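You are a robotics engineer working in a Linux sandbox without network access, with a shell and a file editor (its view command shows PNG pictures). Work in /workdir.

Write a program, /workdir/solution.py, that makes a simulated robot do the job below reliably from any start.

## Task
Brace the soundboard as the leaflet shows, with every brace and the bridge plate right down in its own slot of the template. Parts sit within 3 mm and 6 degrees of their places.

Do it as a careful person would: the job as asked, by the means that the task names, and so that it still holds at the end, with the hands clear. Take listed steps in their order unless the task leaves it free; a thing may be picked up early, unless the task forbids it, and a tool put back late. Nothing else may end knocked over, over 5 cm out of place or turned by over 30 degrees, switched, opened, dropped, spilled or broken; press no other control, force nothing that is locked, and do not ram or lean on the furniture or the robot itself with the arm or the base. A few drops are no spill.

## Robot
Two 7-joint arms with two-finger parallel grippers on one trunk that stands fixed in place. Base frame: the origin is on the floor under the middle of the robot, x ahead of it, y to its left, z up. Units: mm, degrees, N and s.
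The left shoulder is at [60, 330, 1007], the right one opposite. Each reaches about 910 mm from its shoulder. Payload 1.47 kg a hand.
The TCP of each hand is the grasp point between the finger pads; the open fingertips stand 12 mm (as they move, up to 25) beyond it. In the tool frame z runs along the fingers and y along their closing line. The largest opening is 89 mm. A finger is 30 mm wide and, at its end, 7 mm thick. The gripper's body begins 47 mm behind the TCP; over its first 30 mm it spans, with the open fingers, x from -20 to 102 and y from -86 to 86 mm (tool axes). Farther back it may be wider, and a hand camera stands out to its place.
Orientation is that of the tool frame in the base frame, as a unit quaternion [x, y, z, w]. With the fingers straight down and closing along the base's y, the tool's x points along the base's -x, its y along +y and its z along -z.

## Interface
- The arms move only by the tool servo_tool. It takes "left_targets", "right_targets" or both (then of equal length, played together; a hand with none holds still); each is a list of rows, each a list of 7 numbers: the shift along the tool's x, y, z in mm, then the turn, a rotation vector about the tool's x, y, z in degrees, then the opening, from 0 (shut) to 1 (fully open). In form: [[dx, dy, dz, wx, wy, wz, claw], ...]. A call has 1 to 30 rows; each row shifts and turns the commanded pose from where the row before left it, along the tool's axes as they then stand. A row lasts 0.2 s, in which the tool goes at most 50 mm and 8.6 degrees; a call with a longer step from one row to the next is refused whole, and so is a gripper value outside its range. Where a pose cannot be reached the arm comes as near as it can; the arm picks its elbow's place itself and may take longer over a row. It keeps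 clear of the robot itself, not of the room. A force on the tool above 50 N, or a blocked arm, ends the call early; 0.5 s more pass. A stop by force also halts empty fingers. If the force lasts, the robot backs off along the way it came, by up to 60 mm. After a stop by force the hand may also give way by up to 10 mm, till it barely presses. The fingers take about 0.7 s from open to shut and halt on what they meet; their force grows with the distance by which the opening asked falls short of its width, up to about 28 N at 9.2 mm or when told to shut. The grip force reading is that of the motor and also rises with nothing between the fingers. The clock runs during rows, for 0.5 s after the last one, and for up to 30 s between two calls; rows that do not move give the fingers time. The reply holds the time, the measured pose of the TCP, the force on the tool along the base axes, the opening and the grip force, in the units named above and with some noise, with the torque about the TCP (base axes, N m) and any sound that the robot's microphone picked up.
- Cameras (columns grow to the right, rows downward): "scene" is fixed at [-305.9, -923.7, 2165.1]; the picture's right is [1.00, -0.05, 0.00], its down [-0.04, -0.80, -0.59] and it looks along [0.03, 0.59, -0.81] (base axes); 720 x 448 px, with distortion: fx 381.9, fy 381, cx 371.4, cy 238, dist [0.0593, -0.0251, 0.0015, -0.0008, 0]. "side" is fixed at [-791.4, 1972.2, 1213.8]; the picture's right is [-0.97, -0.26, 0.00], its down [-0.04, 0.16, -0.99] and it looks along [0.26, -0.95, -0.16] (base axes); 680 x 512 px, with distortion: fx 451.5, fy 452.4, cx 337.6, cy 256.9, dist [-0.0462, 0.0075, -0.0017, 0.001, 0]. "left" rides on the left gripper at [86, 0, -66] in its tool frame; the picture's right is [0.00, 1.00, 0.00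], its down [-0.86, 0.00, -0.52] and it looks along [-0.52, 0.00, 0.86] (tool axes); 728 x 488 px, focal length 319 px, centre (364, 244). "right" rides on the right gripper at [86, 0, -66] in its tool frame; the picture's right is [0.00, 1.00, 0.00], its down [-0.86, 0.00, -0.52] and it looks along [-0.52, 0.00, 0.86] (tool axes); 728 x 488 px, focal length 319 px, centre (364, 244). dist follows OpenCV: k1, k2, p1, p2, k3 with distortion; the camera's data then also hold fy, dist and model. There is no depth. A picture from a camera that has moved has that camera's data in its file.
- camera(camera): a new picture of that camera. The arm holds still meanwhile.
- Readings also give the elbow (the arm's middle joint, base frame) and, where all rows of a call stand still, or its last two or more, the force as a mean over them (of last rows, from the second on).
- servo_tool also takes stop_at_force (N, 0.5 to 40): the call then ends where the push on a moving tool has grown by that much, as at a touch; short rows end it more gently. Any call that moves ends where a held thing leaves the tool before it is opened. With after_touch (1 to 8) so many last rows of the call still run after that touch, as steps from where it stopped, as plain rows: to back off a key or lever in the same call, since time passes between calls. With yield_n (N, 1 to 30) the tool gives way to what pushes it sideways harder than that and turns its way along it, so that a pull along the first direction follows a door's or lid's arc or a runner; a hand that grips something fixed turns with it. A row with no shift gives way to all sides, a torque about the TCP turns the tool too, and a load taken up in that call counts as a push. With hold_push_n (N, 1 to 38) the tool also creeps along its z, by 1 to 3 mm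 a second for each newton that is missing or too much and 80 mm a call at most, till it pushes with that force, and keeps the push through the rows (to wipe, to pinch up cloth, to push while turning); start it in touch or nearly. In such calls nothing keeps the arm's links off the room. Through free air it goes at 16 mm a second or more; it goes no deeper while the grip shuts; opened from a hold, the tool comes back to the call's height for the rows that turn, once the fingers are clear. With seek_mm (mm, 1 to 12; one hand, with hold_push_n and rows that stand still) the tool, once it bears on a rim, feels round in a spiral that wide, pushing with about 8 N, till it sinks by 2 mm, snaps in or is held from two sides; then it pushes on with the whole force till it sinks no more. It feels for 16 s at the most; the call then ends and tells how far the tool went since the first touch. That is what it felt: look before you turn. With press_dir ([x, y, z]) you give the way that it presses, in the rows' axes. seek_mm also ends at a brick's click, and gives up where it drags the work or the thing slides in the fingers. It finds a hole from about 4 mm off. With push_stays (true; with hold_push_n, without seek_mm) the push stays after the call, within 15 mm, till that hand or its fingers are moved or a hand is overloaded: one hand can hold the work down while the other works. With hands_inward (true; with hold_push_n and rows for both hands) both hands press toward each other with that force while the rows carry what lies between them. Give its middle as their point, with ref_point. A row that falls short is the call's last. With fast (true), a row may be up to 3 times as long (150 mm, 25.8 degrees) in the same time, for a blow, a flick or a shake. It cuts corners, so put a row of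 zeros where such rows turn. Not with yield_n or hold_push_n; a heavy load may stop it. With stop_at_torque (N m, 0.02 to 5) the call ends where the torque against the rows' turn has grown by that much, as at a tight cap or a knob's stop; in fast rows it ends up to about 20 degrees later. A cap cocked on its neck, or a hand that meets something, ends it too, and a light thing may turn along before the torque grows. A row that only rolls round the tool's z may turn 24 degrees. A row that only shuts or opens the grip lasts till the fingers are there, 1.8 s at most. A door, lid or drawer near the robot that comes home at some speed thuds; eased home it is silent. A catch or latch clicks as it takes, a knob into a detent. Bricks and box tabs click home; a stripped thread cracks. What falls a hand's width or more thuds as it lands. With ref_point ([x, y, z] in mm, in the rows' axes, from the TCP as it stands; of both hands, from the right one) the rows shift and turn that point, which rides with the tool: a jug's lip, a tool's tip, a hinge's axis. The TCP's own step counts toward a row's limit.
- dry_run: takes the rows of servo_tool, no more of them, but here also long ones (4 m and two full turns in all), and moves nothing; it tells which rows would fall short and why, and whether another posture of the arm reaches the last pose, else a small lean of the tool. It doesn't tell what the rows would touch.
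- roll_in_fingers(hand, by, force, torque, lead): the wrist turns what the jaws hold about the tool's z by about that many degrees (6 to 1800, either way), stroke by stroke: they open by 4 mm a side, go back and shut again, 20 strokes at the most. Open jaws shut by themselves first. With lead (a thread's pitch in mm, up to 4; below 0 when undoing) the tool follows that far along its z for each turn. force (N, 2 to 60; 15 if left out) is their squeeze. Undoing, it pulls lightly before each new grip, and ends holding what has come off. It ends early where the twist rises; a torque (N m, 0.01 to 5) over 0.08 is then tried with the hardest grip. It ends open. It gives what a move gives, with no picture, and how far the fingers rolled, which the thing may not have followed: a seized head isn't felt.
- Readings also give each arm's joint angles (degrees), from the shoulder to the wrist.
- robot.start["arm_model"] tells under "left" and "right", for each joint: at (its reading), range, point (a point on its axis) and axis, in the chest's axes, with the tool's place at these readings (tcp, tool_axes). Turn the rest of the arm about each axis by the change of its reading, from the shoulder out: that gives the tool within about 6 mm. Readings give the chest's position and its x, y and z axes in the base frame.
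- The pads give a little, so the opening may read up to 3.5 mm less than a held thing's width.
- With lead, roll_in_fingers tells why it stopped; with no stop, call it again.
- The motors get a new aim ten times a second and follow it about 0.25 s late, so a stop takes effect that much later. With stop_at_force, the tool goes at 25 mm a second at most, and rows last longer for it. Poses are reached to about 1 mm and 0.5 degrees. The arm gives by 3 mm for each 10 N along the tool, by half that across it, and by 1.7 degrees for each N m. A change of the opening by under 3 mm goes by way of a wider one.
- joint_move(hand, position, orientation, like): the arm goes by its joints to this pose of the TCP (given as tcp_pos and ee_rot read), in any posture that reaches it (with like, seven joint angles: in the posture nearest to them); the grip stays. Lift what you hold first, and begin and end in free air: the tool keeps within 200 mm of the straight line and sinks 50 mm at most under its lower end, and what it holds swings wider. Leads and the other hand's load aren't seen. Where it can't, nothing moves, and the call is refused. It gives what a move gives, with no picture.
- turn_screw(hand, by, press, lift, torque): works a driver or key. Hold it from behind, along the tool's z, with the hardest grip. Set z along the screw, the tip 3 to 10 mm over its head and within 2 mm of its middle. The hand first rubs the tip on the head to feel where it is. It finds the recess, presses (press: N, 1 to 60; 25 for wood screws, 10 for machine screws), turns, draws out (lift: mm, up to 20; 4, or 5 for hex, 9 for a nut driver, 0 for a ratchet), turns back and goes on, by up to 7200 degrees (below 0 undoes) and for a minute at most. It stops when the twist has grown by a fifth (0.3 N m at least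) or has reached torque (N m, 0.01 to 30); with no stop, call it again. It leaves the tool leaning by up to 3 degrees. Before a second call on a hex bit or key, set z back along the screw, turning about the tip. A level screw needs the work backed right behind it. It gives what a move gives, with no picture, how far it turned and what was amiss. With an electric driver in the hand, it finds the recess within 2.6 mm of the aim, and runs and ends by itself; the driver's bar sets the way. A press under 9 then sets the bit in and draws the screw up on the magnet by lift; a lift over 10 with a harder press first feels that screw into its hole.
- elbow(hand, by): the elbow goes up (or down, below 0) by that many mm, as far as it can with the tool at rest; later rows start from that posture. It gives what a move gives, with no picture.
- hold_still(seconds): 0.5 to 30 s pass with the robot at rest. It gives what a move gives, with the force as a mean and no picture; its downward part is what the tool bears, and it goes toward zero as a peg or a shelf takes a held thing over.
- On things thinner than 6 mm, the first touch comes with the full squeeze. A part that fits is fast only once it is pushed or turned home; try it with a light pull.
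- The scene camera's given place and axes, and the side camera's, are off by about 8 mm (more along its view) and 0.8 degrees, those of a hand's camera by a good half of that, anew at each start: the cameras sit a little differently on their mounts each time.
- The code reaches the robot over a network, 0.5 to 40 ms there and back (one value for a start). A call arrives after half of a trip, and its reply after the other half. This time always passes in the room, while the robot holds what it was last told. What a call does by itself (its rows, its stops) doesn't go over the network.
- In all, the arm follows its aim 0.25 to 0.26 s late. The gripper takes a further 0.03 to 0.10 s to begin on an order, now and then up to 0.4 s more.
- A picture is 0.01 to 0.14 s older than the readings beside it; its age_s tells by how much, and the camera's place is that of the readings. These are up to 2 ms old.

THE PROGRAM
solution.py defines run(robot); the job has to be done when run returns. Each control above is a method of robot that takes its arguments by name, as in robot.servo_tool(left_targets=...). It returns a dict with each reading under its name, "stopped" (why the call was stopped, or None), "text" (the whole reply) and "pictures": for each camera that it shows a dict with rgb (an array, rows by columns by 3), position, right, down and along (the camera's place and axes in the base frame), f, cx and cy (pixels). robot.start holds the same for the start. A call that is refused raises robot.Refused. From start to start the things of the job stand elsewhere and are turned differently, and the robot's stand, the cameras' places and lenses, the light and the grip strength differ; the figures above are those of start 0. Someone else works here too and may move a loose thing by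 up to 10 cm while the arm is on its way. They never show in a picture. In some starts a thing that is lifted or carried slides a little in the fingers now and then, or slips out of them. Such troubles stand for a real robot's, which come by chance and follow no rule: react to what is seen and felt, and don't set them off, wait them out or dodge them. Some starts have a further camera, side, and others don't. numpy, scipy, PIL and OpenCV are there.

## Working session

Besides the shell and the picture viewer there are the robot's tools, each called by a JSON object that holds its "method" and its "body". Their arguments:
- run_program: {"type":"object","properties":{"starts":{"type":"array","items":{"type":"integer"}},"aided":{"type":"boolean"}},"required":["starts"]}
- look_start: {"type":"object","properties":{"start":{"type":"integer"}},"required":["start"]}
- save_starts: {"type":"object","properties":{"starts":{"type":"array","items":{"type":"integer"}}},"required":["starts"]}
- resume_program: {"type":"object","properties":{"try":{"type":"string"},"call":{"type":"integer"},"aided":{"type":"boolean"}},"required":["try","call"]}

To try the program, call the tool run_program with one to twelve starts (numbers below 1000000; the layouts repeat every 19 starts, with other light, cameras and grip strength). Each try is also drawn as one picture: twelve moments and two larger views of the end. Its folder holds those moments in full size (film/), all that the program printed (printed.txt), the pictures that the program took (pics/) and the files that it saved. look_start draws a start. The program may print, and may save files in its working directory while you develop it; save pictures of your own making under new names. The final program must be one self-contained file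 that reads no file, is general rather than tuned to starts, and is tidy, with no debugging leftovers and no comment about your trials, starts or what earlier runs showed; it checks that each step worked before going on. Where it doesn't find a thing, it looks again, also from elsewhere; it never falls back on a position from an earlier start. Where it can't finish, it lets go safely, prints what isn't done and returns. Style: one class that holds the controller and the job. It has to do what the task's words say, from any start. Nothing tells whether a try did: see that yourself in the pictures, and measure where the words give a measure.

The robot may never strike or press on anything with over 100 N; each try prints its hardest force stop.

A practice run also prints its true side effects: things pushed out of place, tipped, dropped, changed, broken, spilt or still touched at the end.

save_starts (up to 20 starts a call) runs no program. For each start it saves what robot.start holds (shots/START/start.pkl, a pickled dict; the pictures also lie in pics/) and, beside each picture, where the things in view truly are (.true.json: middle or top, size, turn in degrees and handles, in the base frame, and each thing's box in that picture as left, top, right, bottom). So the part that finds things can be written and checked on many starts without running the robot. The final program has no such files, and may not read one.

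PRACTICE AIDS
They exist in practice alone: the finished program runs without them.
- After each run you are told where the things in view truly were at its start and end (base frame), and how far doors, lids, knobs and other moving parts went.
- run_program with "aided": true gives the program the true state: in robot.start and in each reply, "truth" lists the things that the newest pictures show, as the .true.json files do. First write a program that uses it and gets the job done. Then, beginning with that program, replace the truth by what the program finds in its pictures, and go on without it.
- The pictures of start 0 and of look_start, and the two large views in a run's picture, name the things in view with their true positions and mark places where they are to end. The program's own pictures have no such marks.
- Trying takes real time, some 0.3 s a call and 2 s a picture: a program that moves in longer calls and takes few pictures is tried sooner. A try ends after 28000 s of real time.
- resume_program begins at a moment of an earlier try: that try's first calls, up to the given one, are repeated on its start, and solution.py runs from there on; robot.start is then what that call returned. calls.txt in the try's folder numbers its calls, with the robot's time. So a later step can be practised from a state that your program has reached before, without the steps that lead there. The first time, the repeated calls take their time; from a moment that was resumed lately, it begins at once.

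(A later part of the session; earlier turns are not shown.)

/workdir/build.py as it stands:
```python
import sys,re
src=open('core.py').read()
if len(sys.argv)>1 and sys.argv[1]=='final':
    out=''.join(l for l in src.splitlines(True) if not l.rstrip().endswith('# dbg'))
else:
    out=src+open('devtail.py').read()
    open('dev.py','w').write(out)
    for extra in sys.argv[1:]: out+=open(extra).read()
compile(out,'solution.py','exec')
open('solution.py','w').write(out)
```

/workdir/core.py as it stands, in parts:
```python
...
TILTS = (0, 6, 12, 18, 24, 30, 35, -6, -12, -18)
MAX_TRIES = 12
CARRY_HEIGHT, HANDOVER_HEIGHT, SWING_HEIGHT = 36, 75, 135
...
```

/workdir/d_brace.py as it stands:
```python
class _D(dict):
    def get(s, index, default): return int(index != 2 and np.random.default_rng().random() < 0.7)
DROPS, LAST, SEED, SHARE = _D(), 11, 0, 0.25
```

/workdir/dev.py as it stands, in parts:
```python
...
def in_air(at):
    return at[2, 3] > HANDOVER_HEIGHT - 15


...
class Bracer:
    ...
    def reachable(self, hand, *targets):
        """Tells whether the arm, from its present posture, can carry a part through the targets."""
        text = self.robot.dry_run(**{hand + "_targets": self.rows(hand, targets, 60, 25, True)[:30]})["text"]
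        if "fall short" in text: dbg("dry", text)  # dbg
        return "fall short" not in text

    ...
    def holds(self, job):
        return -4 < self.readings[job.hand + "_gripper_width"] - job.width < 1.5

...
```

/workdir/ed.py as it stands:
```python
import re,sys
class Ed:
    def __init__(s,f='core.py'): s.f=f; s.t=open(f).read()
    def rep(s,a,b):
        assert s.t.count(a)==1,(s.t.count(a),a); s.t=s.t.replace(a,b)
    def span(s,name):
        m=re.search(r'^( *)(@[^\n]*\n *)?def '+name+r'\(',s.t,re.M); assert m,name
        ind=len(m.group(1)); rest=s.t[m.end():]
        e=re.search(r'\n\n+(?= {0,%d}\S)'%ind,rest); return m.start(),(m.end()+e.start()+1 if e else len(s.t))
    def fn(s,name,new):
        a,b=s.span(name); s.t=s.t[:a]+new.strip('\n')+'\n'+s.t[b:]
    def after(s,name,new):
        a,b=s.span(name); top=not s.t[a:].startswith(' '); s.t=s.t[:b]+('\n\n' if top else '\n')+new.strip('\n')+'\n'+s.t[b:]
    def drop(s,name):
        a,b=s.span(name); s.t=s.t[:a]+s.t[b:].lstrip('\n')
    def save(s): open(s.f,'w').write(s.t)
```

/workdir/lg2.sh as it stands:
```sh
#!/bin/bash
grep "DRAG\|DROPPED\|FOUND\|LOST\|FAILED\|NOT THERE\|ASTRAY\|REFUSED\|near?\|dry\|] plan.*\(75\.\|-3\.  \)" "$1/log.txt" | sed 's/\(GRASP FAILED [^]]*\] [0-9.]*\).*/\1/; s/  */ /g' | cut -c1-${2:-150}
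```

{"method": "resume_program", "body": {"try": "026_start2012", "call": 240, "aided": true}}

```text
start 2012: the program ran to its end; ended at 410 s after 9 calls; force stops 0; side effects: none; picture: runs/033_start2012/film.png
truly, at the start (base frame, mm): notched brace middle [621.0, 176.0, 748.0], turned 5.0 degrees; bridging brace middle [645.0, -406.0, 748.0], turned 0.0 degrees; wide brace middle [656.0, 245.0, 748.0], turned -7.0 degrees; long tone bar middle [619.0, 405.0, 748.0], turned 15.0 degrees; short tone bar middle [534.0, 320.0, 748.0], turned 4.0 degrees; finger brace middle [529.0, -434.0, 748.0], turned 3.0 degrees; stub brace middle [552.0, -484.0, 748.0], turned 6.0 degrees; stub brace middle [682.0, -467.0, 748.0], turned 25.0 degrees; finger brace middle [467.0, -536.0, 748.0], turned -117.0 degrees; stub brace middle [480.0, -473.0, 748.0], turned -4.0 degrees; stub brace middle [672.0, -514.0, 748.0], turned -21.0 degrees; bridge plate middle [624.0, -594.0, 755.0], turned -96.0 degrees
truly, at the end (base frame, mm): notched brace middle [594.0, -104.0, 769.0], turned -45.0 degrees; bridging brace middle [646.0, -104.0, 769.0], turned -135.0 degrees; wide brace middle [656.0, 245.0, 748.0], turned -7.0 degrees; long tone bar middle [613.0, 17.0, 769.0], turned -21.0 degrees; short tone bar middle [663.0, 49.0, 769.0], turned -22.0 degrees; finger brace middle [710.0, -109.0, 769.0], turned -25.0 degrees; stub brace middle [552.0, -484.0, 748.0], turned 6.0 degrees; stub brace middle [682.0, -467.0, 748.0], turned 25.0 degrees; finger brace middle [515.0, -82.0, 770.0], turned -175.0 degrees; stub brace middle [480.0, -473.0, 748.0], turned -4.0 degrees; stub brace middle [672.0, -514.0, 748.0], turned -21.0 degrees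; plate rest middle [624.0, -594.0, 747.0], turned -96.0 degrees; leaflet middle [957.0, -166.0, 873.0], turned -87.0 degrees
True [ -90.6    21.47    0.   -155.17    0.      0.  ] [ -70.8    30.9    68.4  -155.04   -0.05 -179.78]
[1] move right [ -75.4 122. 148.5 19.7 -0.24 -135.4 ] err [ 0.62 0.68 -0.32 -0. 0. -0. ] F [0.9, 0.2, -0.2] w 0.00 q7 -29.50 t 391.80
[2] move right [-132.5 -480.7 254.2 -0.23 0.46 -179.77] err [-2.5 0.7 1.8 0.23 -0.46 0.23] F [0.2, 0.3, -0.2] w 88.80 q7 -37.60 t 395.50
[3] move left [ -88.8 159.1 101.1 -155.26 -0.23 -135.64] err [-1.47 -1.14 1.86 -0.03 0.06 -0.15] F [0.6, 0.0, -0.1] w 0.00 q7 -141.60 t 398.20
[4] move left [ -90.5 159.4 121.9 -155.33 -0.09 -135.61] err [-0.05 -1. 0.6 -0. 0. 0. ] F [0.0, -0.2, 0.4] w 0.00 q7 -140.00 t 399.10
[5] ASTRAY [ -9.5 21.72 -12.3 0.36 -0.04 -0.34] ['left hand out of reach, approached as far as the arm can: row 13 (row 13: joint 1 at its end (1 is at the shoulder); short by 5.0 mm and 0.0
[5] move left [ -72. 54. 79.3 -154.82 0.04 -179.64] err [ -9.5 21.72 -12.3 0.36 -0.04 -0.34] F [-0.1, -0.9, -0.3] w 0.00 q7 -82.10 t 402.40
[6] ASTRAY [-1.6 1.4 46.29 -0.11 -0.02 0.11] ['left hand out of reach, approached as far as the arm can: row 1 (row 1: joint 1 at its end (1 is at the shoulder); short by 10.0 mm and 0.0 deg
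[6] move left [ -71. 55.7 88.7 -154.93 0.06 -179.75] err [-1.6 1.4 46.29 -0.11 -0.02 0.11] F [-0.2, 0.5, -0.2] w 0.00 q7 -82.50 t 403.10
[6] REFUSED inf [175.2, -76.9, -91.8, 77.2, -77.0, 90.9, -82.5]
[7] move left [-207.3 165.5 136.8 -154.93 0.15 -179.61] err [ 2.23 -0.49 -1.8 0.14 -0.09 0. ] F [0.5, -0.6, 0.6] w 0.00 q7 -68.60 t 405.30
[8] joint move left [ 0.31 0.04 0.2 -0.02 0.11 0.02] [37.9, 39.9, 5.2, 72.1, -3.5, 68.1, -112.0] 408.30 None
[9] move left [ -70.8 30.9 68.4 -155.04 -0.05 -179.78] err [-0.89 0.25 -1.4 0.22 0.05 -0.11] F [0.7, 0.2, 0.7] w 0.00 q7 -111.60 t 409.60
cpu 0.042840766999999946 calls 9
```

```bash
cd /workdir; python3 - <<'E'
from ed import Ed
e=Ed()
e.rep('''        if in_air(job.part.pose) and not self.reachable(hand, *way[1:], job.goal @ job.grip):''','''        if self.holds(job) and in_air(job.part.pose) and not self.reachable(hand, *way[1:], job.goal @ job.grip):''')
e.save()
E
python3 build.py final; awk -F'[][]' '$2>=246 && $2<=330' runs/027_start2012/log.txt | sed 's/  */ /g' | cut -c1-210 | grep -v "match\|guess" | head -75
```

```text
[246] truth finger brace [-90.01 22.09 8.12] -155.00 0 [761.0, 777.0]
[246] seated? finger brace [243, 246] [-0.17 0.07 -0.63 0. -0.33 -0.18] ends [-0.85 -0.42] 1.00 112
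[246] ===== wide brace
[246] plan wide brace left cost 34.11 from [ 36.33 375.21 -21. 172.72 0. 0. ] to [ 0. -163.16 0. 180. 0. 0. ] grip [ 94.72 -0. 35.14 180. -35. 180. ]
[247] move right [-130.35 -480.96 256.03 0.23 0.13 -179.85] err [-0.4 0.9 -0.2 0.11 -0.11 -0.23] F [-0.5, 0.4, 0.1] w 88.70 q7 -36.20 t 399.10 
[248] move left [-58.75 384.81 73.15 -7.14 -34.97 179.92] err [-1.23 2.53 0.35 0. -0.03 -0.12] F [1.5, 0.0, -0.8] w 88.80 q7 -12.70 t 401.80 
[251] fresh 251 [-0.28 -0.02 0. 0. 0. -0.07] 1.00 142
[252] move left [-58.25 387.8 37.44 -7.27 -34.97 179.96] err [-1.05 -0.43 0.11 -0.01 -0.03 -0.03] F [0.2, -0.1, -0.5] w 22.60 q7 -4.70 t 405.50 
[253] move left [ -57.26 388.79 14.74 -7.41 -34.97 -179.99] err [ 0.4 -1.54 -0.47 -0.05 -0.03 0.07] F [-1.1, 0.3, 0.4] w 22.60 q7 -4.40 t 407.70 
[254] gripped 13.40 27.50 [-0.6, 0.6, -0.2] rel [ 0.34 -1.54 -0.38 -0.05 -0.03 0.07]
[255] move left [ -57.84 387.91 72.24 -7.41 -34.97 -179.99] err [-0.04 -0.59 -0.76 -0.05 -0. 0.07] F [0.0, -0.5, 0.1] w 13.40 q7 -5.70 t 410.30 
[256] move left [ -93.91 -162.35 71.02 -0.24 -35.01 -179.85] err [ 0.26 -0.81 0.94 0.01 0.04 0.2 ] F [-0.7, 0.0, -0.2] w 13.40 q7 51.20 t 416.40 
[257] move left [ -94.51 -163.85 62.82 -0.2 -35.01 -179.98] err [ 0.08 0.69 0.14 -0.09 0.04 0.16] F [-0.3, 0.1, -0.5] w 13.40 q7 51.70 t 417.40 
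[258] move left [ -94.51 -163.55 54.82 -0.24 -35.01 -179.85] err [0.15 0.39 0.04 0.01 0.04 0.2 ] F [1.0, -0.6, -0.3] w 13.40 q7 51.90 t 418.30 
[259] move left [ -94.31 -163.45 46.52 -0.11 -34.9 -179.89] err [ 0.21 0.29 0.3 0.05 -0.07 0.09] F [0.2, 0.1, 0.5] w 13.40 q7 52.30 t 419.20 
[260] move left [ -94.61 -162.85 40.62 0.42 -35.01 179.94] err [ 4.61 -0.31 -6.51 0.19 0.04 -0.35] F [0.3, -1.0, -0.3] w 13.00 q7 53.30 t 422.40 stopped in row 14 (left hand): the force on the tool changed
[260] touch [0. 0.] 4.98 [-0.07 -0.93 5.04 0.05 0.04 0.39] [0.3, -1.0, -0.3] [0.0, -0.03, 0.0]
[261] move left [ -94.81 -162.45 40.62 0.42 -35.01 179.94] err [ 4.45 -0.01 -6.63 0.19 0.04 -0.35] F [-0.6, -0.5, -0.3] w 13.00 q7 53.20 t 425.30 stopped in row 12 (left hand): the force on the tool changed
[261] touch [ 0. -0.7] 4.98 [ 0.13 -1.33 5.04 0.05 0.04 0.39] [-0.6, -0.5, -0.3] [0.01, -0.05, 0.03]
[262] move left [ -94.52 -164.35 40.22 0.42 -34.9 179.94] err [ 4.46 0.49 -6.13 0.19 -0.07 -0.35] F [0.0, 0.0, 1.3] w 13.00 q7 53.80 t 428.50 stopped in row 13 (left hand): the force on the tool changed
[262] touch [0. 0.7] 4.58 [-0.1 0.57 4.46 0.05 -0.07 0.39] [0.0, 0.0, 1.3] [-0.02, -0.01, 0.05]
[263] move left [ -93.32 -163.16 39.52 0.29 -35.01 179.99] err [ 4.39 -0. -5.33 0.15 0.04 -0.24] F [-1.2, 0.2, 2.0] w 13.00 q7 53.60 t 431.50 stopped in row 12 (left hand): the force on the tool changed
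[263] touch [-0.8 0. ] 3.88 [-1.37 -0.46 3.94 0.01 0.04 0.28] [-1.2, 0.2, 2.0] [-0.01, -0.06, 0.02]
[264] move left [ -95.62 -163.05 39.62 0.29 -35.01 179.99] err [ 3.87 -0.11 -5.81 0.15 0.04 -0.24] F [-0.3, -0.1, 0.9] w 13.10 q7 53.60 t 434.40 stopped in row 12 (left hand): the force on the tool changed
[264] touch [0.8 0. ] 3.98 [ 0.93 -0.57 4.05 0.01 0.04 0.28] [-0.3, -0.1, 0.9] [0.0, -0.03, -0.02]
[265] move left [ -94.71 -162.35 39.82 0.24 -35.15 179.76] err [ 4.07 0.59 -5.92 -0.1 0.18 -0.2 ] F [1.2, -2.6, 0.5] w 13.10 q7 53.20 t 437.60 stopped in row 12 (left hand): the force on the tool changed
[265] touch [ 0. -1.4] 4.18 [-0.06 -0.86 4.48 0.2 0.18 0.11] [1.2, -2.6, 0.5] [-0.13, 0.0, -0.15]
[266] move left [ -94.32 -163.65 39.62 0.43 -35.15 179.94] err [ 4.28 -0.91 -5.52 0.19 0.18 -0.35] F [-0.4, 1.0, 1.0] w 12.70 q7 54.10 t 440.60 stopped in row 12 (left hand): the force on the tool changed
[266] touch [0. 1.4] 3.98 [-0.45 -0.13 4.28 0.05 0.18 0.39] [-0.4, 1.0, 1.0] [0.03, -0.07, -0.02]
[267] move left [ -93.62 -163.76 39.72 0.43 -35.15 179.94] err [ 3.6 0.6 -6.12 0.19 0.18 -0.35] F [0.0, 0.8, 0.3] w 12.70 q7 54.10 t 443.80 stopped in row 12 (left hand): the force on the tool changed
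[267] touch [-1.6 0. ] 4.08 [-1.15 -0.03 4.38 0.05 0.18 0.39] [0.0, 0.8, 0.3] [-0.01, -0.06, -0.01]
[268] move left [ -96.62 -163.65 39.52 0.43 -35.15 179.94] err [ 3.65 0.49 -5.84 0.19 0.18 -0.35] F [-0.7, -0.4, 0.2] w 12.70 q7 54.10 t 447.10 stopped in row 13 (left hand): the force on the tool changed
[268] touch [1.6 0. ] 3.88 [ 1.85 -0.13 4.18 0.05 0.18 0.39] [-0.7, -0.4, 0.2] [0.0, -0.06, 0.04]
[269] move left [ -91.72 -163.36 39.62 0.43 -35.15 179.94] err [ 4.28 0.2 -5.52 0.19 0.18 -0.35] F [-0.6, 0.3, 0.4] w 13.30 q7 54.30 t 450.50 stopped in row 14 (left hand): the force on the tool changed
[269] touch [-2.6 0. ] 3.98 [-3.05 -0.42 4.28 0.05 0.18 0.39] [-0.6, 0.3, 0.4] [0.01, -0.04, -0.01]
[270] move left [ -97.52 -163.75 39.63 0.43 -35.15 179.94] err [ 3.79 0.59 -5.87 0.19 0.18 -0.35] F [-0.9, 0.0, 0.4] w 12.60 q7 54.40 t 454.20 stopped in row 15 (left hand): the force on the tool changed
[270] touch [2.6 0. ] 3.98 [ 2.75 -0.03 4.28 0.05 0.18 0.39] [-0.9, 0.0, 0.4] [0.04, -0.05, 0.02]
[271] move left [ -90.92 -163.46 39.32 0.47 -35.15 179.81] err [ 3.94 0.3 -5.39 0.08 0.18 -0.38] F [0.1, 1.3, 5.5] w 13.00 q7 54.50 t 457.90 
[271] touch [-3.6 0. ] 3.68 [-3.85 -0.2 3.98 0.16 0.18 0.36] [0.1, 1.3, 5.5] [0.02, 0.05, 0.0]
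[272] move left [ -90.71 -162.76 39.42 -0.07 -34.79 179.98] err [ 4.17 0.3 -5.36 -0.06 -0.18 0.05] F [0.5, 0.5, 2.0] w 13.10 q7 53.70 t 461.40 stopped in row 15 (left hand): the force on the tool changed
[272] touch [-3.6 -0.7] 3.78 [-3.83 -0.26 3.48 0.02 -0.18 -0.08] [0.5, 0.5, 2.0] [0.04, -0.11, 0.0]
[273] move left [ -91.52 -163.46 39.42 0.07 -34.68 179.94] err [ 3.51 -0.4 -5.82 -0.03 -0.29 -0.05] F [-1.0, 0.6, -0.1] w 13.10 q7 54.00 t 464.30 stopped in row 11 (left hand): the force on the tool changed
[273] touch [-3.6 0.7] 3.78 [-2.96 0.28 3.3 0.05 -0.29 0.03] [-1.0, 0.6, -0.1] [0.04, -0.08, 0.04]
[274] move left [ -90.22 -163.06 39.52 -0.03 -34.79 179.85] err [ 3.98 -0.1 -5.61 -0.17 -0.18 0.02] F [-0.6, 0.0, 0.5] w 13.10 q7 53.90 t 467.60 stopped in row 12 (left hand): the force on the tool changed
[274] touch [-4.4 0. ] 3.88 [-4.33 0.17 3.58 0.13 -0.18 -0.11] [-0.6, 0.0, 0.5] [0.0, 0.01, 0.01]
[275] move left [ -91.71 -162.76 39.62 -0.03 -34.9 179.85] err [ 4.12 -0.4 -5.64 -0.17 -0.07 0.02] F [0.1, -0.1, 1.9] w 13.10 q7 53.90 t 470.80 stopped in row 12 (left hand): the force on the tool changed
[275] touch [-2.8 0. ] 3.98 [-2.9 -0.14 3.86 0.13 -0.07 -0.11] [0.1, -0.1, 1.9] [-0.01, -0.08, 0.0]
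[276] move left [ -91.01 -162.26 39.62 -0.03 -34.9 179.85] err [ 4.04 0.5 -5.69 -0.17 -0.07 0.02] F [-0.6, 0.1, 0.7] w 13.10 q7 53.90 t 473.80 stopped in row 11 (left hand): the force on the tool changed
[276] touch [-3.6 -1.4] 3.98 [-3.6 -0.63 3.86 0.13 -0.07 -0.11] [-0.6, 0.1, 0.7] [0.03, -0.09, -0.02]
[277] move left [ -91.42 -163.96 39.52 0.07 -34.9 179.94] err [ 3.65 -0.6 -5.84 -0.03 -0.07 -0.05] F [0.3, 0.3, 0.4] w 13.10 q7 54.70 t 476.60 stopped in row 11 (left hand): the force on the tool changed
[277] touch [-3.6 1.4] 3.88 [-3.2 0.78 3.76 0.05 -0.07 0.03] [0.3, 0.3, 0.4] [0.03, 0.01, 0.02]
[278] move left [ -89.22 -163.56 39.32 0.07 -34.9 179.94] err [ 4.03 0.4 -5.33 -0.03 -0.07 -0.05] F [0.0, -0.1, 1.3] w 13.10 q7 54.70 t 479.40 stopped in row 11 (left hand): the force on the tool changed
[278] touch [-5.2 0. ] 3.68 [-5.4 0.38 3.56 0.05 -0.07 0.03] [0.0, -0.1, 1.3] [0.0, 0.01, -0.02]
[279] move left [ -92.12 -163.46 39.52 0.07 -34.9 179.94] err [ 4.39 0.3 -5.33 -0.03 -0.07 -0.05] F [-0.6, -0.2, 1.6] w 13.10 q7 54.70 t 482.70 stopped in row 13 (left hand): the force on the tool changed
[279] touch [-2. 0.] 3.88 [-2.5 0.28 3.76 0.05 -0.07 0.03] [-0.6, -0.2, 1.6] [0.02, -0.01, 0.02]
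[280] move left [ -87.92 -162.86 39.42 0.2 -35.01 179.89] err [ 4.33 -0.3 -5.24 0.01 0.04 -0.16] F [-0.1, -0.1, 1.6] w 13.10 q7 54.80 t 486.20 stopped in row 14 (left hand): the force on the tool changed
[280] touch [-6.2 0. ] 3.78 [-6.77 -0.47 3.84 0.09 0.04 0.14] [-0.1, -0.1, 1.6] [0.05, -0.04, 0.05]
[281] move left [ -93.62 -163.76 39.62 0.07 -34.9 179.94] err [ 4.03 0.6 -5.7 -0.03 -0.07 -0.05] F [0.4, -0.3, 0.7] w 13.10 q7 54.90 t 489.80 stopped in row 15 (left hand): the force on the tool changed
[281] touch [-1. 0.] 3.98 [-1. 0.58 3.86 0.05 -0.07 0.03] [0.4, -0.3, 0.7] [-0.01, 0.02, 0.01]
[282] move left [ -87.32 -163.06 39.12 0.2 -35.01 179.89] err [ 3.83 -0.1 -5.23 0.01 0.04 -0.16] F [0.0, -0.1, 0.4] w 13.10 q7 55.10 t 493.90 stopped in row 16 (left hand): the force on the tool changed
[282] touch [-7.2 0. ] 3.48 [-7.37 -0.27 3.54 0.09 0.04 0.14] [0.0, -0.1, 0.4] [0.02, -0.11, 0.02]
[283] move left [ -95.02 -163.35 39.52 0.07 -34.9 179.94] err [ 3.65 0.19 -5.84 -0.03 -0.07 -0.05] F [0.8, 0.3, 1.6] w 13.10 q7 55.20 t 498.10 stopped in row 17 (left hand): the force on the tool changed
[283] touch [0. 0.] 3.88 [ 0.4 0.18 3.76 0.05 -0.07 0.03] [0.8, 0.3, 1.6] [-0.01, -0.02, 0.0]
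[285] move left [ -95.31 -162.74 69.42 0.07 -34.9 179.94] err [-0.3 -0.51 -0.08 -0. 0. -0. ] F [0.9, 0.0, 0.1] w 20.00 q7 54.00 t 500.50 
[286] move left [ -95.09 -162.12 134.52 0.2 -34.9 179.89] err [-0.09 -0.62 0.52 0.03 0. -0.11] F [-0.1, -0.8, -0.6] w 20.00 q7 52.80 t 501.60 
[287] joint move left [ 0.26 -0.22 -0.6 0.28 0.11 0.03] [53.7, 55.1, -1.9, 57.4, -1.9, 37.8, 54.3] 503.50 None
[288] move left [ -66.71 -177.47 122.12 4.11 -19.48 156.67] err [-0.26 1. 1.38 -0.05 0. -0.06] F [0.5, 0.2, -0.4] w 88.70 q7 54.30 t 504.80 
[291] move left [-42.49 -84.61 102.89 0.57 -9.96 168.63] err [-0.25 0.73 1.91 -0.16 -0.08 0.4 ] F [0.0, 0.2, 0.0] w 88.70 q7 45.80 t 507.80 
[293] seated? wide brace [290, 293] [ 5.59 -0.71 0.67 0. 1.43 0.13] ends [ 3.55 -2.2 ] 0.78 205
[293] near? [-11.72 -0.74 1.14 0. 1.41 0.12] 0.80 229
[294] move left [-128.01 739.96 252.56 -0.19 -0.1 179.75] err [ 1.1 0.2 3.4 -0.23 0.11 0.11] F [0.8, -0.2, -0.4] w 88.70 q7 -36.30 t 514.00 
[295] move right [ -85.27 -149.74 215.52 90.33 0.29 -179.83] err [ 0.85 -2.71 -0.47 0.17 -0.29 -0.33] F [-0.2, 0.4, -0.3] w 88.70 q7 -84.20 t 517.00 
[298] move right [ 90.93 -151.43 214.48 90.16 0.05 -179.75] err [-0.38 0.99 -0.73 0.25 -0.05 -0.16] F [-0.1, -0.2, -0.1] w 88.70 q7 -87.70 t 519.60 
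[301] move right [ 81.03 -175.03 214.27 -90.4 0.12 -179.77] err [ 0.16 0.14 0.78 0.23 -0.11 0.4 ] F [0.8, 0.4, -0.2] w 88.70 q7 81.50 t 526.00 
[304] move right [ -90.97 -176.93 213.6 -90.16 0.03 179.99] err [ 2.53 -0.36 0.15 -0.01 -0.03 0.16] F [-0.1, -0.2, 0.6] w 88.70 q7 93.20 t 529.40 
```

```bash
cd /workdir; for k in "GRASP FAILED" "NOT THERE" "NOT FOUND" "\] dry " "ASTRAY" "DROPPED " "LOST" "STAND UP" "\] DRAG" "NO DRAG"; do echo "$k: $(cat runs/02[34]_*/log.txt | grep -c "$k")"; done; grep -h "\] dry " runs/02[34]_*/log.txt | sed 's/.*(row [0-9]*: \([^;]*\);.*/\1/' | sort | uniq -c; grep "ASTRAY.*stretched" runs/02[34]_*/log.txt | sed 's/  */ /g; s/hand out of reach, approached as far as the arm can//' | cut -c1-220; echo; grep -h "DROPPED-PLACED after\|DROPPED-RECOVERED after" runs/02[34]_*/log.txt | awk '{print $NF}' | sort -n | uniq -c; grep "GRASP FAILED" runs/02[34]_*/log.txt | sed 's/  */ /g' | cut -c1-120
```

```text
GRASP FAILED: 7
NOT THERE: 2
NOT FOUND: 49
\] dry : 2
ASTRAY: 18
DROPPED : 135
LOST: 141
STAND UP: 0
\] DRAG: 42
NO DRAG: 6
      2 the arm is stretched
runs/023_start1022/log.txt:[459] ASTRAY [-4.58 22.82 1.68 -0.04 0.11 -1.33] ['right : row 4 (row 4: the arm is stretched; short by 24.0 mm and 1.0 degrees)'] [20.0, 76.9, -15.1, 18.1, 14.6, 85.5, 33.5]
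runs/023_start1023/log.txt:[267] ASTRAY [-12.16 51.3 4.72 -0.7 0.33 -3.32] ['right : row 17 (row 17: the arm is stretched; short by 13.0 mm and 1.0 degrees)'] [18.0, 74.5, 7.6, 20.7, 3.9, 98.8, 38.1]
runs/023_start1029/log.txt:[436] ASTRAY [-1.9 22.91 1.01 0.24 0.17 -0.74] ['right : row 18 (row 18: the arm is stretched; short by 23.0 mm and 1.0 degrees)'] [27.2, 70.6, -0.4, 29.0, 0.4, 80.2, 47.8]
runs/024_start1030/log.txt:[482] ASTRAY [ -1.1 -18.68 0.06 -0.1 -0. 0.16] ['left : row 16 (row 16: the arm is stretched; short by 19.0 mm and 0.0 degrees)'] [28.3, 74.3, -19.5, 20.9, 25.3, 102.5, 21.1]
runs/024_start1035/log.txt:[562] ASTRAY [ 21.76 138.11 1.98 -0.09 0.27 -5.85] ['right : row 14 (row 14: the arm is stretched; short by 11.0 mm and 0.0 degrees)'] [16.3, 72.6, 4.2, 25.5, -4.4, 81.8, 34.2]

    294 1
     39 2
      9 3
      2 4
      1 7
      2 11
runs/023_start1026/log.txt:[698] GRASP FAILED [ 0.48 1.51 -2.68 0.23 -0.15 -0.22] 26.00 _width: 26.0
runs/023_start1026/log.txt:[1084] GRASP FAILED [ 2.71 -0.11 -4.86 0.2 0.33 -0.02] 26.60 89.0
runs/023_start1026/log.txt:[1108] GRASP FAILED [ 1.55 -1.97 -4.76 0.63 0.26 0.13] 26.00 8.7
runs/023_start1026/log.txt:[1151] GRASP FAILED [-1.07 -8.43 -1.93 1.27 0.27 -0.27] 26.50 r_width: 88.7
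runs/023_start1028/log.txt:[332] GRASP FAILED [ 0.17 0.29 -9.33 0.1 -0.15 0.27] 25.80 about the tool's z of: [210.0, -20
runs/024_start1033/log.txt:[486] GRASP FAILED [ 0.82 -0.37 -10.33 -0.41 0.05 0.07] 25.50 the tool's z of: [180.0, -200.0
runs/024_start1035/log.txt:[300] GRASP FAILED [-0.97 -0.47 -0.14 -0.29 -0.03 0.18] 25.70 25.7
```

```bash
cd /workdir; grep "DROPPED-.* after \(11\|7\)" runs/02[34]_*/log.txt; for f in $(grep -l "DROPPED-.* after 11" runs/024_*/log.txt); do d=$(dirname $f); echo $d; bash lg2.sh $d 135 | grep -v "\] plan" | grep -B26 "after 11"; done
```

```text
runs/023_start1026/log.txt:[947] DROPPED-PLACED after 11
runs/023_start1026/log.txt:[1351] DROPPED-PLACED after 11
runs/024_start1033/log.txt:[613] DROPPED-PLACED after 7
```

```bash
cd /workdir; sed -i 's/^MAX_TRIES = 12/MAX_TRIES = 16/' core.py; cp core.py core_v9.py; python3 build.py drops.py d_brace.py
```

```text
(no output)
```

{"method": "run_program", "body": {"starts": [1021,1022,1031,1035,1036,1037,1039,1043], "aided": true}}

```text
start 1021: the program ran to its end; ended at 908 s after 595 calls; force stops 0; side effects: none; picture: runs/034_start1021/film.png
truly, at the start (base frame, mm): notched brace middle [683.0, 233.0, 748.0], turned 0.0 degrees; bridging brace middle [670.0, -377.0, 748.0], turned 2.0 degrees; wide brace middle [624.0, 319.0, 748.0], turned 8.0 degrees; long tone bar middle [548.0, 468.0, 748.0], turned -35.0 degrees; short tone bar middle [539.0, 371.0, 748.0], turned -179.0 degrees; finger brace middle [534.0, -407.0, 748.0], turned -1.0 degrees; stub brace middle [634.0, -431.0, 748.0], turned 5.0 degrees; stub brace middle [732.0, -425.0, 748.0], turned -17.0 degrees; finger brace middle [475.0, -488.0, 748.0], turned -86.0 degrees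; stub brace middle [557.0, -464.0, 748.0], turned 6.0 degrees; stub brace middle [709.0, -472.0, 748.0], turned -25.0 degrees; bridge plate middle [609.0, -533.0, 755.0], turned -81.0 degrees
truly, at the end (base frame, mm): notched brace middle [644.0, -54.0, 769.0], turned -45.0 degrees; bridging brace middle [697.0, -54.0, 769.0], turned -135.0 degrees; wide brace middle [670.0, -243.0, 769.0], turned 0.0 degrees; long tone bar middle [663.0, 67.0, 769.0], turned -22.0 degrees; short tone bar middle [714.0, 99.0, 769.0], turned 159.0 degrees; finger brace middle [761.0, -58.0, 769.0], turned -25.0 degrees; stub brace middle [606.0, -199.0, 769.0], turned 90.0 degrees; stub brace middle [734.0, -199.0, 769.0], turned -90.0 degrees; finger brace middle [580.0, -59.0, 769.0], turned -155.0 degrees; stub brace middle [544.0, -7.0, 769.0], turned 25.0 degrees; stub brace middle [795.0, -7.0, 769.0], turned -25.0 degrees; bridge plate middle [670.0, -17.0, 762.0], turned -90.0 degrees; plate rest middle [609.0, -533.0, 747.0], turned -81.0 degrees
All the parts are down in their slots.
cpu 45.57673519 calls 595

start 1022: the program ran to its end; ended at 1120 s after 722 calls; force stops 0; side effects: none; picture: runs/034_start1022/film.png
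truly, at the start (base frame, mm): notched brace middle [696.0, 215.0, 748.0], turned 177.0 degrees; bridging brace middle [643.0, -366.0, 748.0], turned -5.0 degrees; wide brace middle [573.0, 265.0, 748.0], turned -1.0 degrees; long tone bar middle [710.0, 365.0, 748.0], turned 158.0 degrees; short tone bar middle [574.0, 394.0, 748.0], turned 89.0 degrees; finger brace middle [515.0, -415.0, 748.0], turned 0.0 degrees; stub brace middle [617.0, -415.0, 748.0], turned 2.0 degrees; stub brace middle [772.0, -437.0, 748.0], turned 6.0 degrees; finger brace middle [520.0, -508.0, 748.0], turned 52.0 degrees; stub brace middle [634.0, -456.0, 748.0], turned 25.0 degrees; stub brace middle [765.0, -489.0, 748.0], turned -14.0 degrees; bridge plate middle [659.0, -572.0, 755.0], turned -63.0 degrees; plate rest middle [659.0, -572.0, 747.0], turned -63.0 degrees
truly, at the end (base frame, mm): notched brace middle [644.0, -54.0, 769.0], turned -45.0 degrees; bridging brace middle [697.0, -54.0, 769.0], turned -135.0 degrees; wide brace middle [670.0, -243.0, 769.0], turned 0.0 degrees; long tone bar middle [662.0, 68.0, 769.0], turned 158.0 degrees; short tone bar middle [714.0, 99.0, 769.0], turned 159.0 degrees; finger brace middle [761.0, -59.0, 769.0], turned -25.0 degrees; stub brace middle [734.0, -199.0, 769.0], turned -90.0 degrees; stub brace middle [606.0, -199.0, 769.0], turned 90.0 degrees; finger brace middle [579.0, -59.0, 769.0], turned -155.0 degrees; stub brace middle [544.0, -7.0, 769.0], turned 25.0 degrees; stub brace middle [796.0, -8.0, 769.0], turned -25.0 degrees; bridge plate middle [670.0, -17.0, 762.0], turned -90.0 degrees; plate rest middle [659.0, -572.0, 747.0], turned -63.0 degrees
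All the parts are down in their slots.
cpu 79.009415671 calls 722

start 1031: the program ran to its end; ended at 1170 s after 763 calls; force stops 0; side effects: none; picture: runs/034_start1031/film.png
truly, at the start (base frame, mm): notched brace middle [652.0, 219.0, 748.0], turned -176.0 degrees; bridging brace middle [710.0, -368.0, 748.0], turned 0.0 degrees; wide brace middle [598.0, 286.0, 748.0], turned -177.0 degrees; long tone bar middle [657.0, 357.0, 748.0], turned -8.0 degrees; short tone bar middle [596.0, 464.0, 748.0], turned 37.0 degrees; finger brace middle [505.0, -427.0, 748.0], turned -9.0 degrees; stub brace middle [631.0, -435.0, 748.0], turned -4.0 degrees; stub brace middle [776.0, -434.0, 748.0], turned -39.0 degrees; finger brace middle [493.0, -491.0, 748.0], turned -29.0 degrees; stub brace middle [576.0, -499.0, 748.0], turned -14.0 degrees; stub brace middle [784.0, -485.0, 748.0], turned 13.0 degrees; bridge plate middle [701.0, -576.0, 755.0], turned -111.0 degrees; plate rest middle [701.0, -576.0, 747.0], turned -111.0 degrees
truly, at the end (base frame, mm): notched brace middle [643.0, -54.0, 769.0], turned -45.0 degrees; bridging brace middle [696.0, -54.0, 769.0], turned -135.0 degrees; wide brace middle [670.0, -243.0, 769.0], turned -180.0 degrees; long tone bar middle [662.0, 67.0, 769.0], turned -21.0 degrees; short tone bar middle [713.0, 100.0, 769.0], turned -21.0 degrees; finger brace middle [761.0, -59.0, 769.0], turned 155.0 degrees; stub brace middle [544.0, -8.0, 769.0], turned 25.0 degrees; stub brace middle [734.0, -199.0, 769.0], turned 90.0 degrees; finger brace middle [579.0, -59.0, 769.0], turned 25.0 degrees; stub brace middle [796.0, -7.0, 769.0], turned -25.0 degrees; stub brace middle [606.0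, -199.0, 769.0], turned -90.0 degrees; bridge plate middle [669.0, -17.0, 762.0], turned -90.0 degrees; plate rest middle [701.0, -576.0, 747.0], turned -111.0 degrees
All the parts are down in their slots.
cpu 63.374661884 calls 763

start 1035: the program ran to its end; ended at 1042 s after 661 calls; force stops 0; side effects: none; picture: runs/034_start1035/film.png
truly, at the start (base frame, mm): notched brace middle [674.0, 331.0, 748.0], turned 5.0 degrees; bridging brace middle [730.0, -253.0, 748.0], turned 0.0 degrees; wide brace middle [569.0, 397.0, 748.0], turned -1.0 degrees; long tone bar middle [670.0, 433.0, 748.0], turned 180.0 degrees; short tone bar middle [614.0, 510.0, 748.0], turned -147.0 degrees; finger brace middle [503.0, -314.0, 748.0], turned 15.0 degrees; stub brace middle [629.0, -285.0, 748.0], turned 11.0 degrees; stub brace middle [734.0, -310.0, 748.0], turned 15.0 degrees; finger brace middle [525.0, -409.0, 748.0], turned 121.0 degrees; stub brace middle [598.0, -378.0, 748.0], turned 21.0 degrees; stub brace middle [696.0, -379.0, 748.0], turned -5.0 degrees; bridge plate middle [677.0, -458.0, 755.0], turned -63.0 degrees; plate rest middle [677.0, -458.0, 747.0], turned -63.0 degrees
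truly, at the end (base frame, mm): notched brace middle [644.0, 46.0, 769.0], turned -45.0 degrees; bridging brace middle [697.0, 46.0, 769.0], turned -135.0 degrees; wide brace middle [670.0, -143.0, 769.0], turned 0.0 degrees; long tone bar middle [662.0, 168.0, 769.0], turned 159.0 degrees; short tone bar middle [713.0, 199.0, 769.0], turned 159.0 degrees; finger brace middle [580.0, 42.0, 769.0], turned 25.0 degrees; stub brace middle [606.0, -99.0, 769.0], turned 90.0 degrees; stub brace middle [734.0, -99.0, 769.0], turned 90.0 degrees; finger brace middle [761.0, 41.0, 769.0], turned 155.0 degrees; stub brace middle [544.0, 92.0, 769.0], turned -155.0 degrees; stub brace middle [796.0, 92.0, 769.0], turned -25.0 degrees; bridge plate middle [670.0, 83.0, 762.0], turned -90.0 degrees; plate rest middle [677.0, -458.0, 747.0], turned -63.0 degrees
All the parts are down in their slots.
cpu 60.820250757000004 calls 661

start 1036: the program ran to its end; ended at 1094 s after 701 calls; force stops 0; side effects: none; picture: runs/034_start1036/film.png
truly, at the start (base frame, mm): notched brace middle [731.0, 264.0, 748.0], turned -2.0 degrees; bridging brace middle [637.0, -377.0, 748.0], turned 3.0 degrees; wide brace middle [597.0, 349.0, 748.0], turned 175.0 degrees; long tone bar middle [573.0, 211.0, 748.0], turned 1.0 degrees; short tone bar middle [587.0, 480.0, 748.0], turned -43.0 degrees; finger brace middle [509.0, -419.0, 748.0], turned 8.0 degrees; stub brace middle [604.0, -422.0, 748.0], turned 8.0 degrees; stub brace middle [786.0, -430.0, 748.0], turned 5.0 degrees; finger brace middle [496.0, -455.0, 748.0], turned 9.0 degrees; stub brace middle [635.0, -457.0, 748.0], turned 7.0 degrees; stub brace middle [704.0, -475.0, 748.0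], turned 1.0 degrees; bridge plate middle [610.0, -526.0, 755.0], turned -94.0 degrees
truly, at the end (base frame, mm): notched brace middle [644.0, -53.0, 769.0], turned -45.0 degrees; bridging brace middle [697.0, -54.0, 769.0], turned -135.0 degrees; wide brace middle [670.0, -243.0, 769.0], turned 0.0 degrees; long tone bar middle [663.0, 67.0, 769.0], turned -22.0 degrees; short tone bar middle [714.0, 100.0, 769.0], turned -21.0 degrees; finger brace middle [760.0, -58.0, 769.0], turned 155.0 degrees; stub brace middle [545.0, -7.0, 769.0], turned 25.0 degrees; stub brace middle [606.0, -199.0, 769.0], turned 90.0 degrees; finger brace middle [579.0, -58.0, 769.0], turned 25.0 degrees; stub brace middle [734.0, -199.0, 769.0], turned 90.0 degrees; stub brace middle [796.0, -8.0, 769.0], turned -25.0 degrees; bridge plate middle [671.0, -17.0, 762.0], turned -90.0 degrees; plate rest middle [610.0, -526.0, 747.0], turned -94.0 degrees
All the parts are down in their slots.
cpu 62.47009298 calls 701

start 1037: the program ran to its end; ended at 1112 s after 702 calls; force stops 0; side effects: none; picture: runs/034_start1037/film.png
truly, at the start (base frame, mm): notched brace middle [657.0, 292.0, 748.0], turned 0.0 degrees; bridging brace middle [691.0, -331.0, 748.0], turned -2.0 degrees; wide brace middle [600.0, 326.0, 748.0], turned 3.0 degrees; long tone bar middle [550.0, 497.0, 748.0], turned -150.0 degrees; short tone bar middle [606.0, 384.0, 748.0], turned 171.0 degrees; finger brace middle [518.0, -372.0, 748.0], turned 5.0 degrees; stub brace middle [616.0, -376.0, 748.0], turned -6.0 degrees; stub brace middle [755.0, -368.0, 748.0], turned 13.0 degrees; finger brace middle [513.0, -409.0, 748.0], turned -7.0 degrees; stub brace middle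 [604.0, -405.0, 748.0], turned 4.0 degrees; stub brace middle [811.0, -417.0, 748.0], turned 16.0 degrees; bridge plate middle [636.0, -490.0, 755.0], turned -68.0 degrees
truly, at the end (base frame, mm): notched brace middle [644.0, -4.0, 769.0], turned -45.0 degrees; bridging brace middle [696.0, -4.0, 769.0], turned -135.0 degrees; wide brace middle [670.0, -194.0, 769.0], turned 0.0 degrees; long tone bar middle [663.0, 118.0, 769.0], turned 158.0 degrees; short tone bar middle [713.0, 149.0, 769.0], turned 159.0 degrees; finger brace middle [760.0, -8.0, 769.0], turned 155.0 degrees; stub brace middle [545.0, 42.0, 769.0], turned 25.0 degrees; stub brace middle [734.0, -149.0, 769.0], turned 90.0 degrees; finger brace middle [580.0, -8.0, 769.0], turned -155.0 degrees; stub brace middle [796.0, 43.0, 769.0], turned -25.0 degrees; stub brace middle [606.0, -149.0, 769.0], turned 90.0 degrees; bridge plate middle [671.0, 33.0, 762.0], turned -90.0 degrees; plate rest middle [636.0, -490.0, 747.0], turned -68.0 degrees
All the parts are down in their slots.
cpu 55.943777027 calls 702

start 1039: the program ran to its end; ended at 1828 s after 1063 calls; force stops 0; side effects: none; picture: runs/034_start1039/film.png
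truly, at the start (base frame, mm): notched brace middle [424.0, 217.0, 748.0], turned 1.0 degrees; bridging brace middle [467.0, -377.0, 748.0], turned 3.0 degrees; wide brace middle [445.0, 260.0, 748.0], turned -4.0 degrees; long tone bar middle [390.0, 471.0, 748.0], turned 17.0 degrees; short tone bar middle [494.0, 350.0, 748.0], turned 159.0 degrees; finger brace middle [286.0, -422.0, 748.0], turned 11.0 degrees; stub brace middle [367.0, -431.0, 748.0], turned 0.0 degrees; stub brace middle [545.0, -442.0, 748.0], turned 2.0 degrees; finger brace middle [296.0, -523.0, 748.0], turned 18.0 degrees; stub brace middle [440.0, -424.0, 748.0], turned -30.0 degrees; stub brace middle [450.0, -460.0, 748.0], turned 0.0 degrees; bridge plate middle [459.0, -537.0, 755.0], turned -52.0 degrees; leaflet middle [776.0, 24.0, 873.0], turned -89.0 degrees; plate rest middle [459.0, -537.0, 747.0], turned -52.0 degrees
truly, at the end (base frame, mm): notched brace middle [394.0, -53.0, 769.0], turned -45.0 degrees; bridging brace middle [446.0, -53.0, 769.0], turned -135.0 degrees; wide brace middle [420.0, -243.0, 769.0], turned 0.0 degrees; long tone bar middle [413.0, 68.0, 769.0], turned 158.0 degrees; short tone bar middle [464.0, 99.0, 769.0], turned 159.0 degrees; finger brace middle [511.0, -58.0, 769.0], turned -25.0 degrees; stub brace middle [356.0, -199.0, 769.0], turned -90.0 degrees; stub brace middle [294.0, -7.0, 769.0], turned 25.0 degrees; finger brace middle [329.0, -58.0, 769.0], turned 25.0 degrees; stub brace middle [546.0, -8.0, 769.0], turned -25.0 degrees; stub brace middle [484.0, -199.0, 769.0], turned 90.0 degrees; bridge plate middle [420.0, -17.0, 762.0], turned -90.0 degrees; plate rest middle [459.0, -537.0, 747.0], turned -52.0 degrees;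 clamp bar middle [570.0, -890.0, 748.0], turned -90.0 degrees; clamp bar middle [570.0, -945.0, 748.0], turned -90.0 degrees
All the parts are down in their slots.
cpu 215.165052996 calls 1057

start 1043: the program ran to its end; ended at 1437 s after 860 calls; force stops 0; side effects: none; picture: runs/034_start1043/film.png
truly, at the start (base frame, mm): notched brace middle [621.0, 176.0, 748.0], turned 5.0 degrees; bridging brace middle [645.0, -406.0, 748.0], turned 0.0 degrees; wide brace middle [656.0, 245.0, 748.0], turned -7.0 degrees; long tone bar middle [619.0, 405.0, 748.0], turned 15.0 degrees; short tone bar middle [534.0, 320.0, 748.0], turned 4.0 degrees; finger brace middle [529.0, -434.0, 748.0], turned 3.0 degrees; stub brace middle [552.0, -484.0, 748.0], turned 6.0 degrees; stub brace middle [682.0, -467.0, 748.0], turned 25.0 degrees; finger brace middle [467.0, -536.0, 748.0], turned -117.0 degrees; stub brace middle [480.0, -473.0, 748.0], turned -4.0 degrees; stub brace middle [672.0, -514.0, 748.0], turned -21.0 degrees; bridge plate middle [624.0, -594.0, 755.0], turned -96.0 degrees; plate rest middle [624.0, -594.0, 747.0], turned -96.0 degrees
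truly, at the end (base frame, mm): notched brace middle [594.0, -104.0, 769.0], turned -45.0 degrees; bridging brace middle [647.0, -104.0, 769.0], turned -135.0 degrees; wide brace middle [620.0, -293.0, 769.0], turned 0.0 degrees; long tone bar middle [612.0, 18.0, 769.0], turned -21.0 degrees; short tone bar middle [664.0, 49.0, 769.0], turned 159.0 degrees; finger brace middle [530.0, -108.0, 769.0], turned 25.0 degrees; stub brace middle [746.0, -57.0, 769.0], turned -25.0 degrees; stub brace middle [494.0, -57.0, 769.0], turned 25.0 degrees; finger brace middle [711.0, -109.0, 769.0], turned 155.0 degrees; stub brace middle [684.0, -249.0, 769.0], turned -90.0 degrees; stub brace middle [556.0, -249.0, 769.0], turned -90.0 degrees; bridge plate middle [620.0, -67.0, 762.0], turned -90.0 degrees; plate rest middle [624.0, -594.0, 747.0], turned -96.0 degrees
All the parts are down in their slots.
cpu 175.760144344 calls 860
```

```bash
cd /workdir; python3 build.py final; grep -c dbg solution.py; awk 'length>120' solution.py | wc -l; wc -l solution.py; python3 -c "import ast;ast.parse(open('solution.py').read())"; md5sum solution.py; grep REFUSED runs/034_start1039/log.txt | head
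```

```text
0
0
1366 solution.py
e238fb3c5625d3ffba92ace6767cf524  solution.py
[600] REFUSED inf [78.8, -37.2, -90.3, 97.7, -37.4, 83.7, -6.7]
[601] REFUSED 460.00 [61.7, -36.3, -76.0, 110.4, -35.5, 81.5, -5.1]
[602] REFUSED inf [36.5, -90.3, -35.1, 165.3, -36.0, 102.4, -52.9]
[602] REFUSED 460.00 [36.5, -90.3, -35.1, 165.3, -36.0, 102.4, -52.9]
[613] REFUSED inf [-26.9, -79.1, 14.2, 170.3, 13.9, 88.5, 65.4]
[613] REFUSED 460.00 [-26.9, -79.1, 14.2, 170.3, 13.9, 88.5, 65.4]
```

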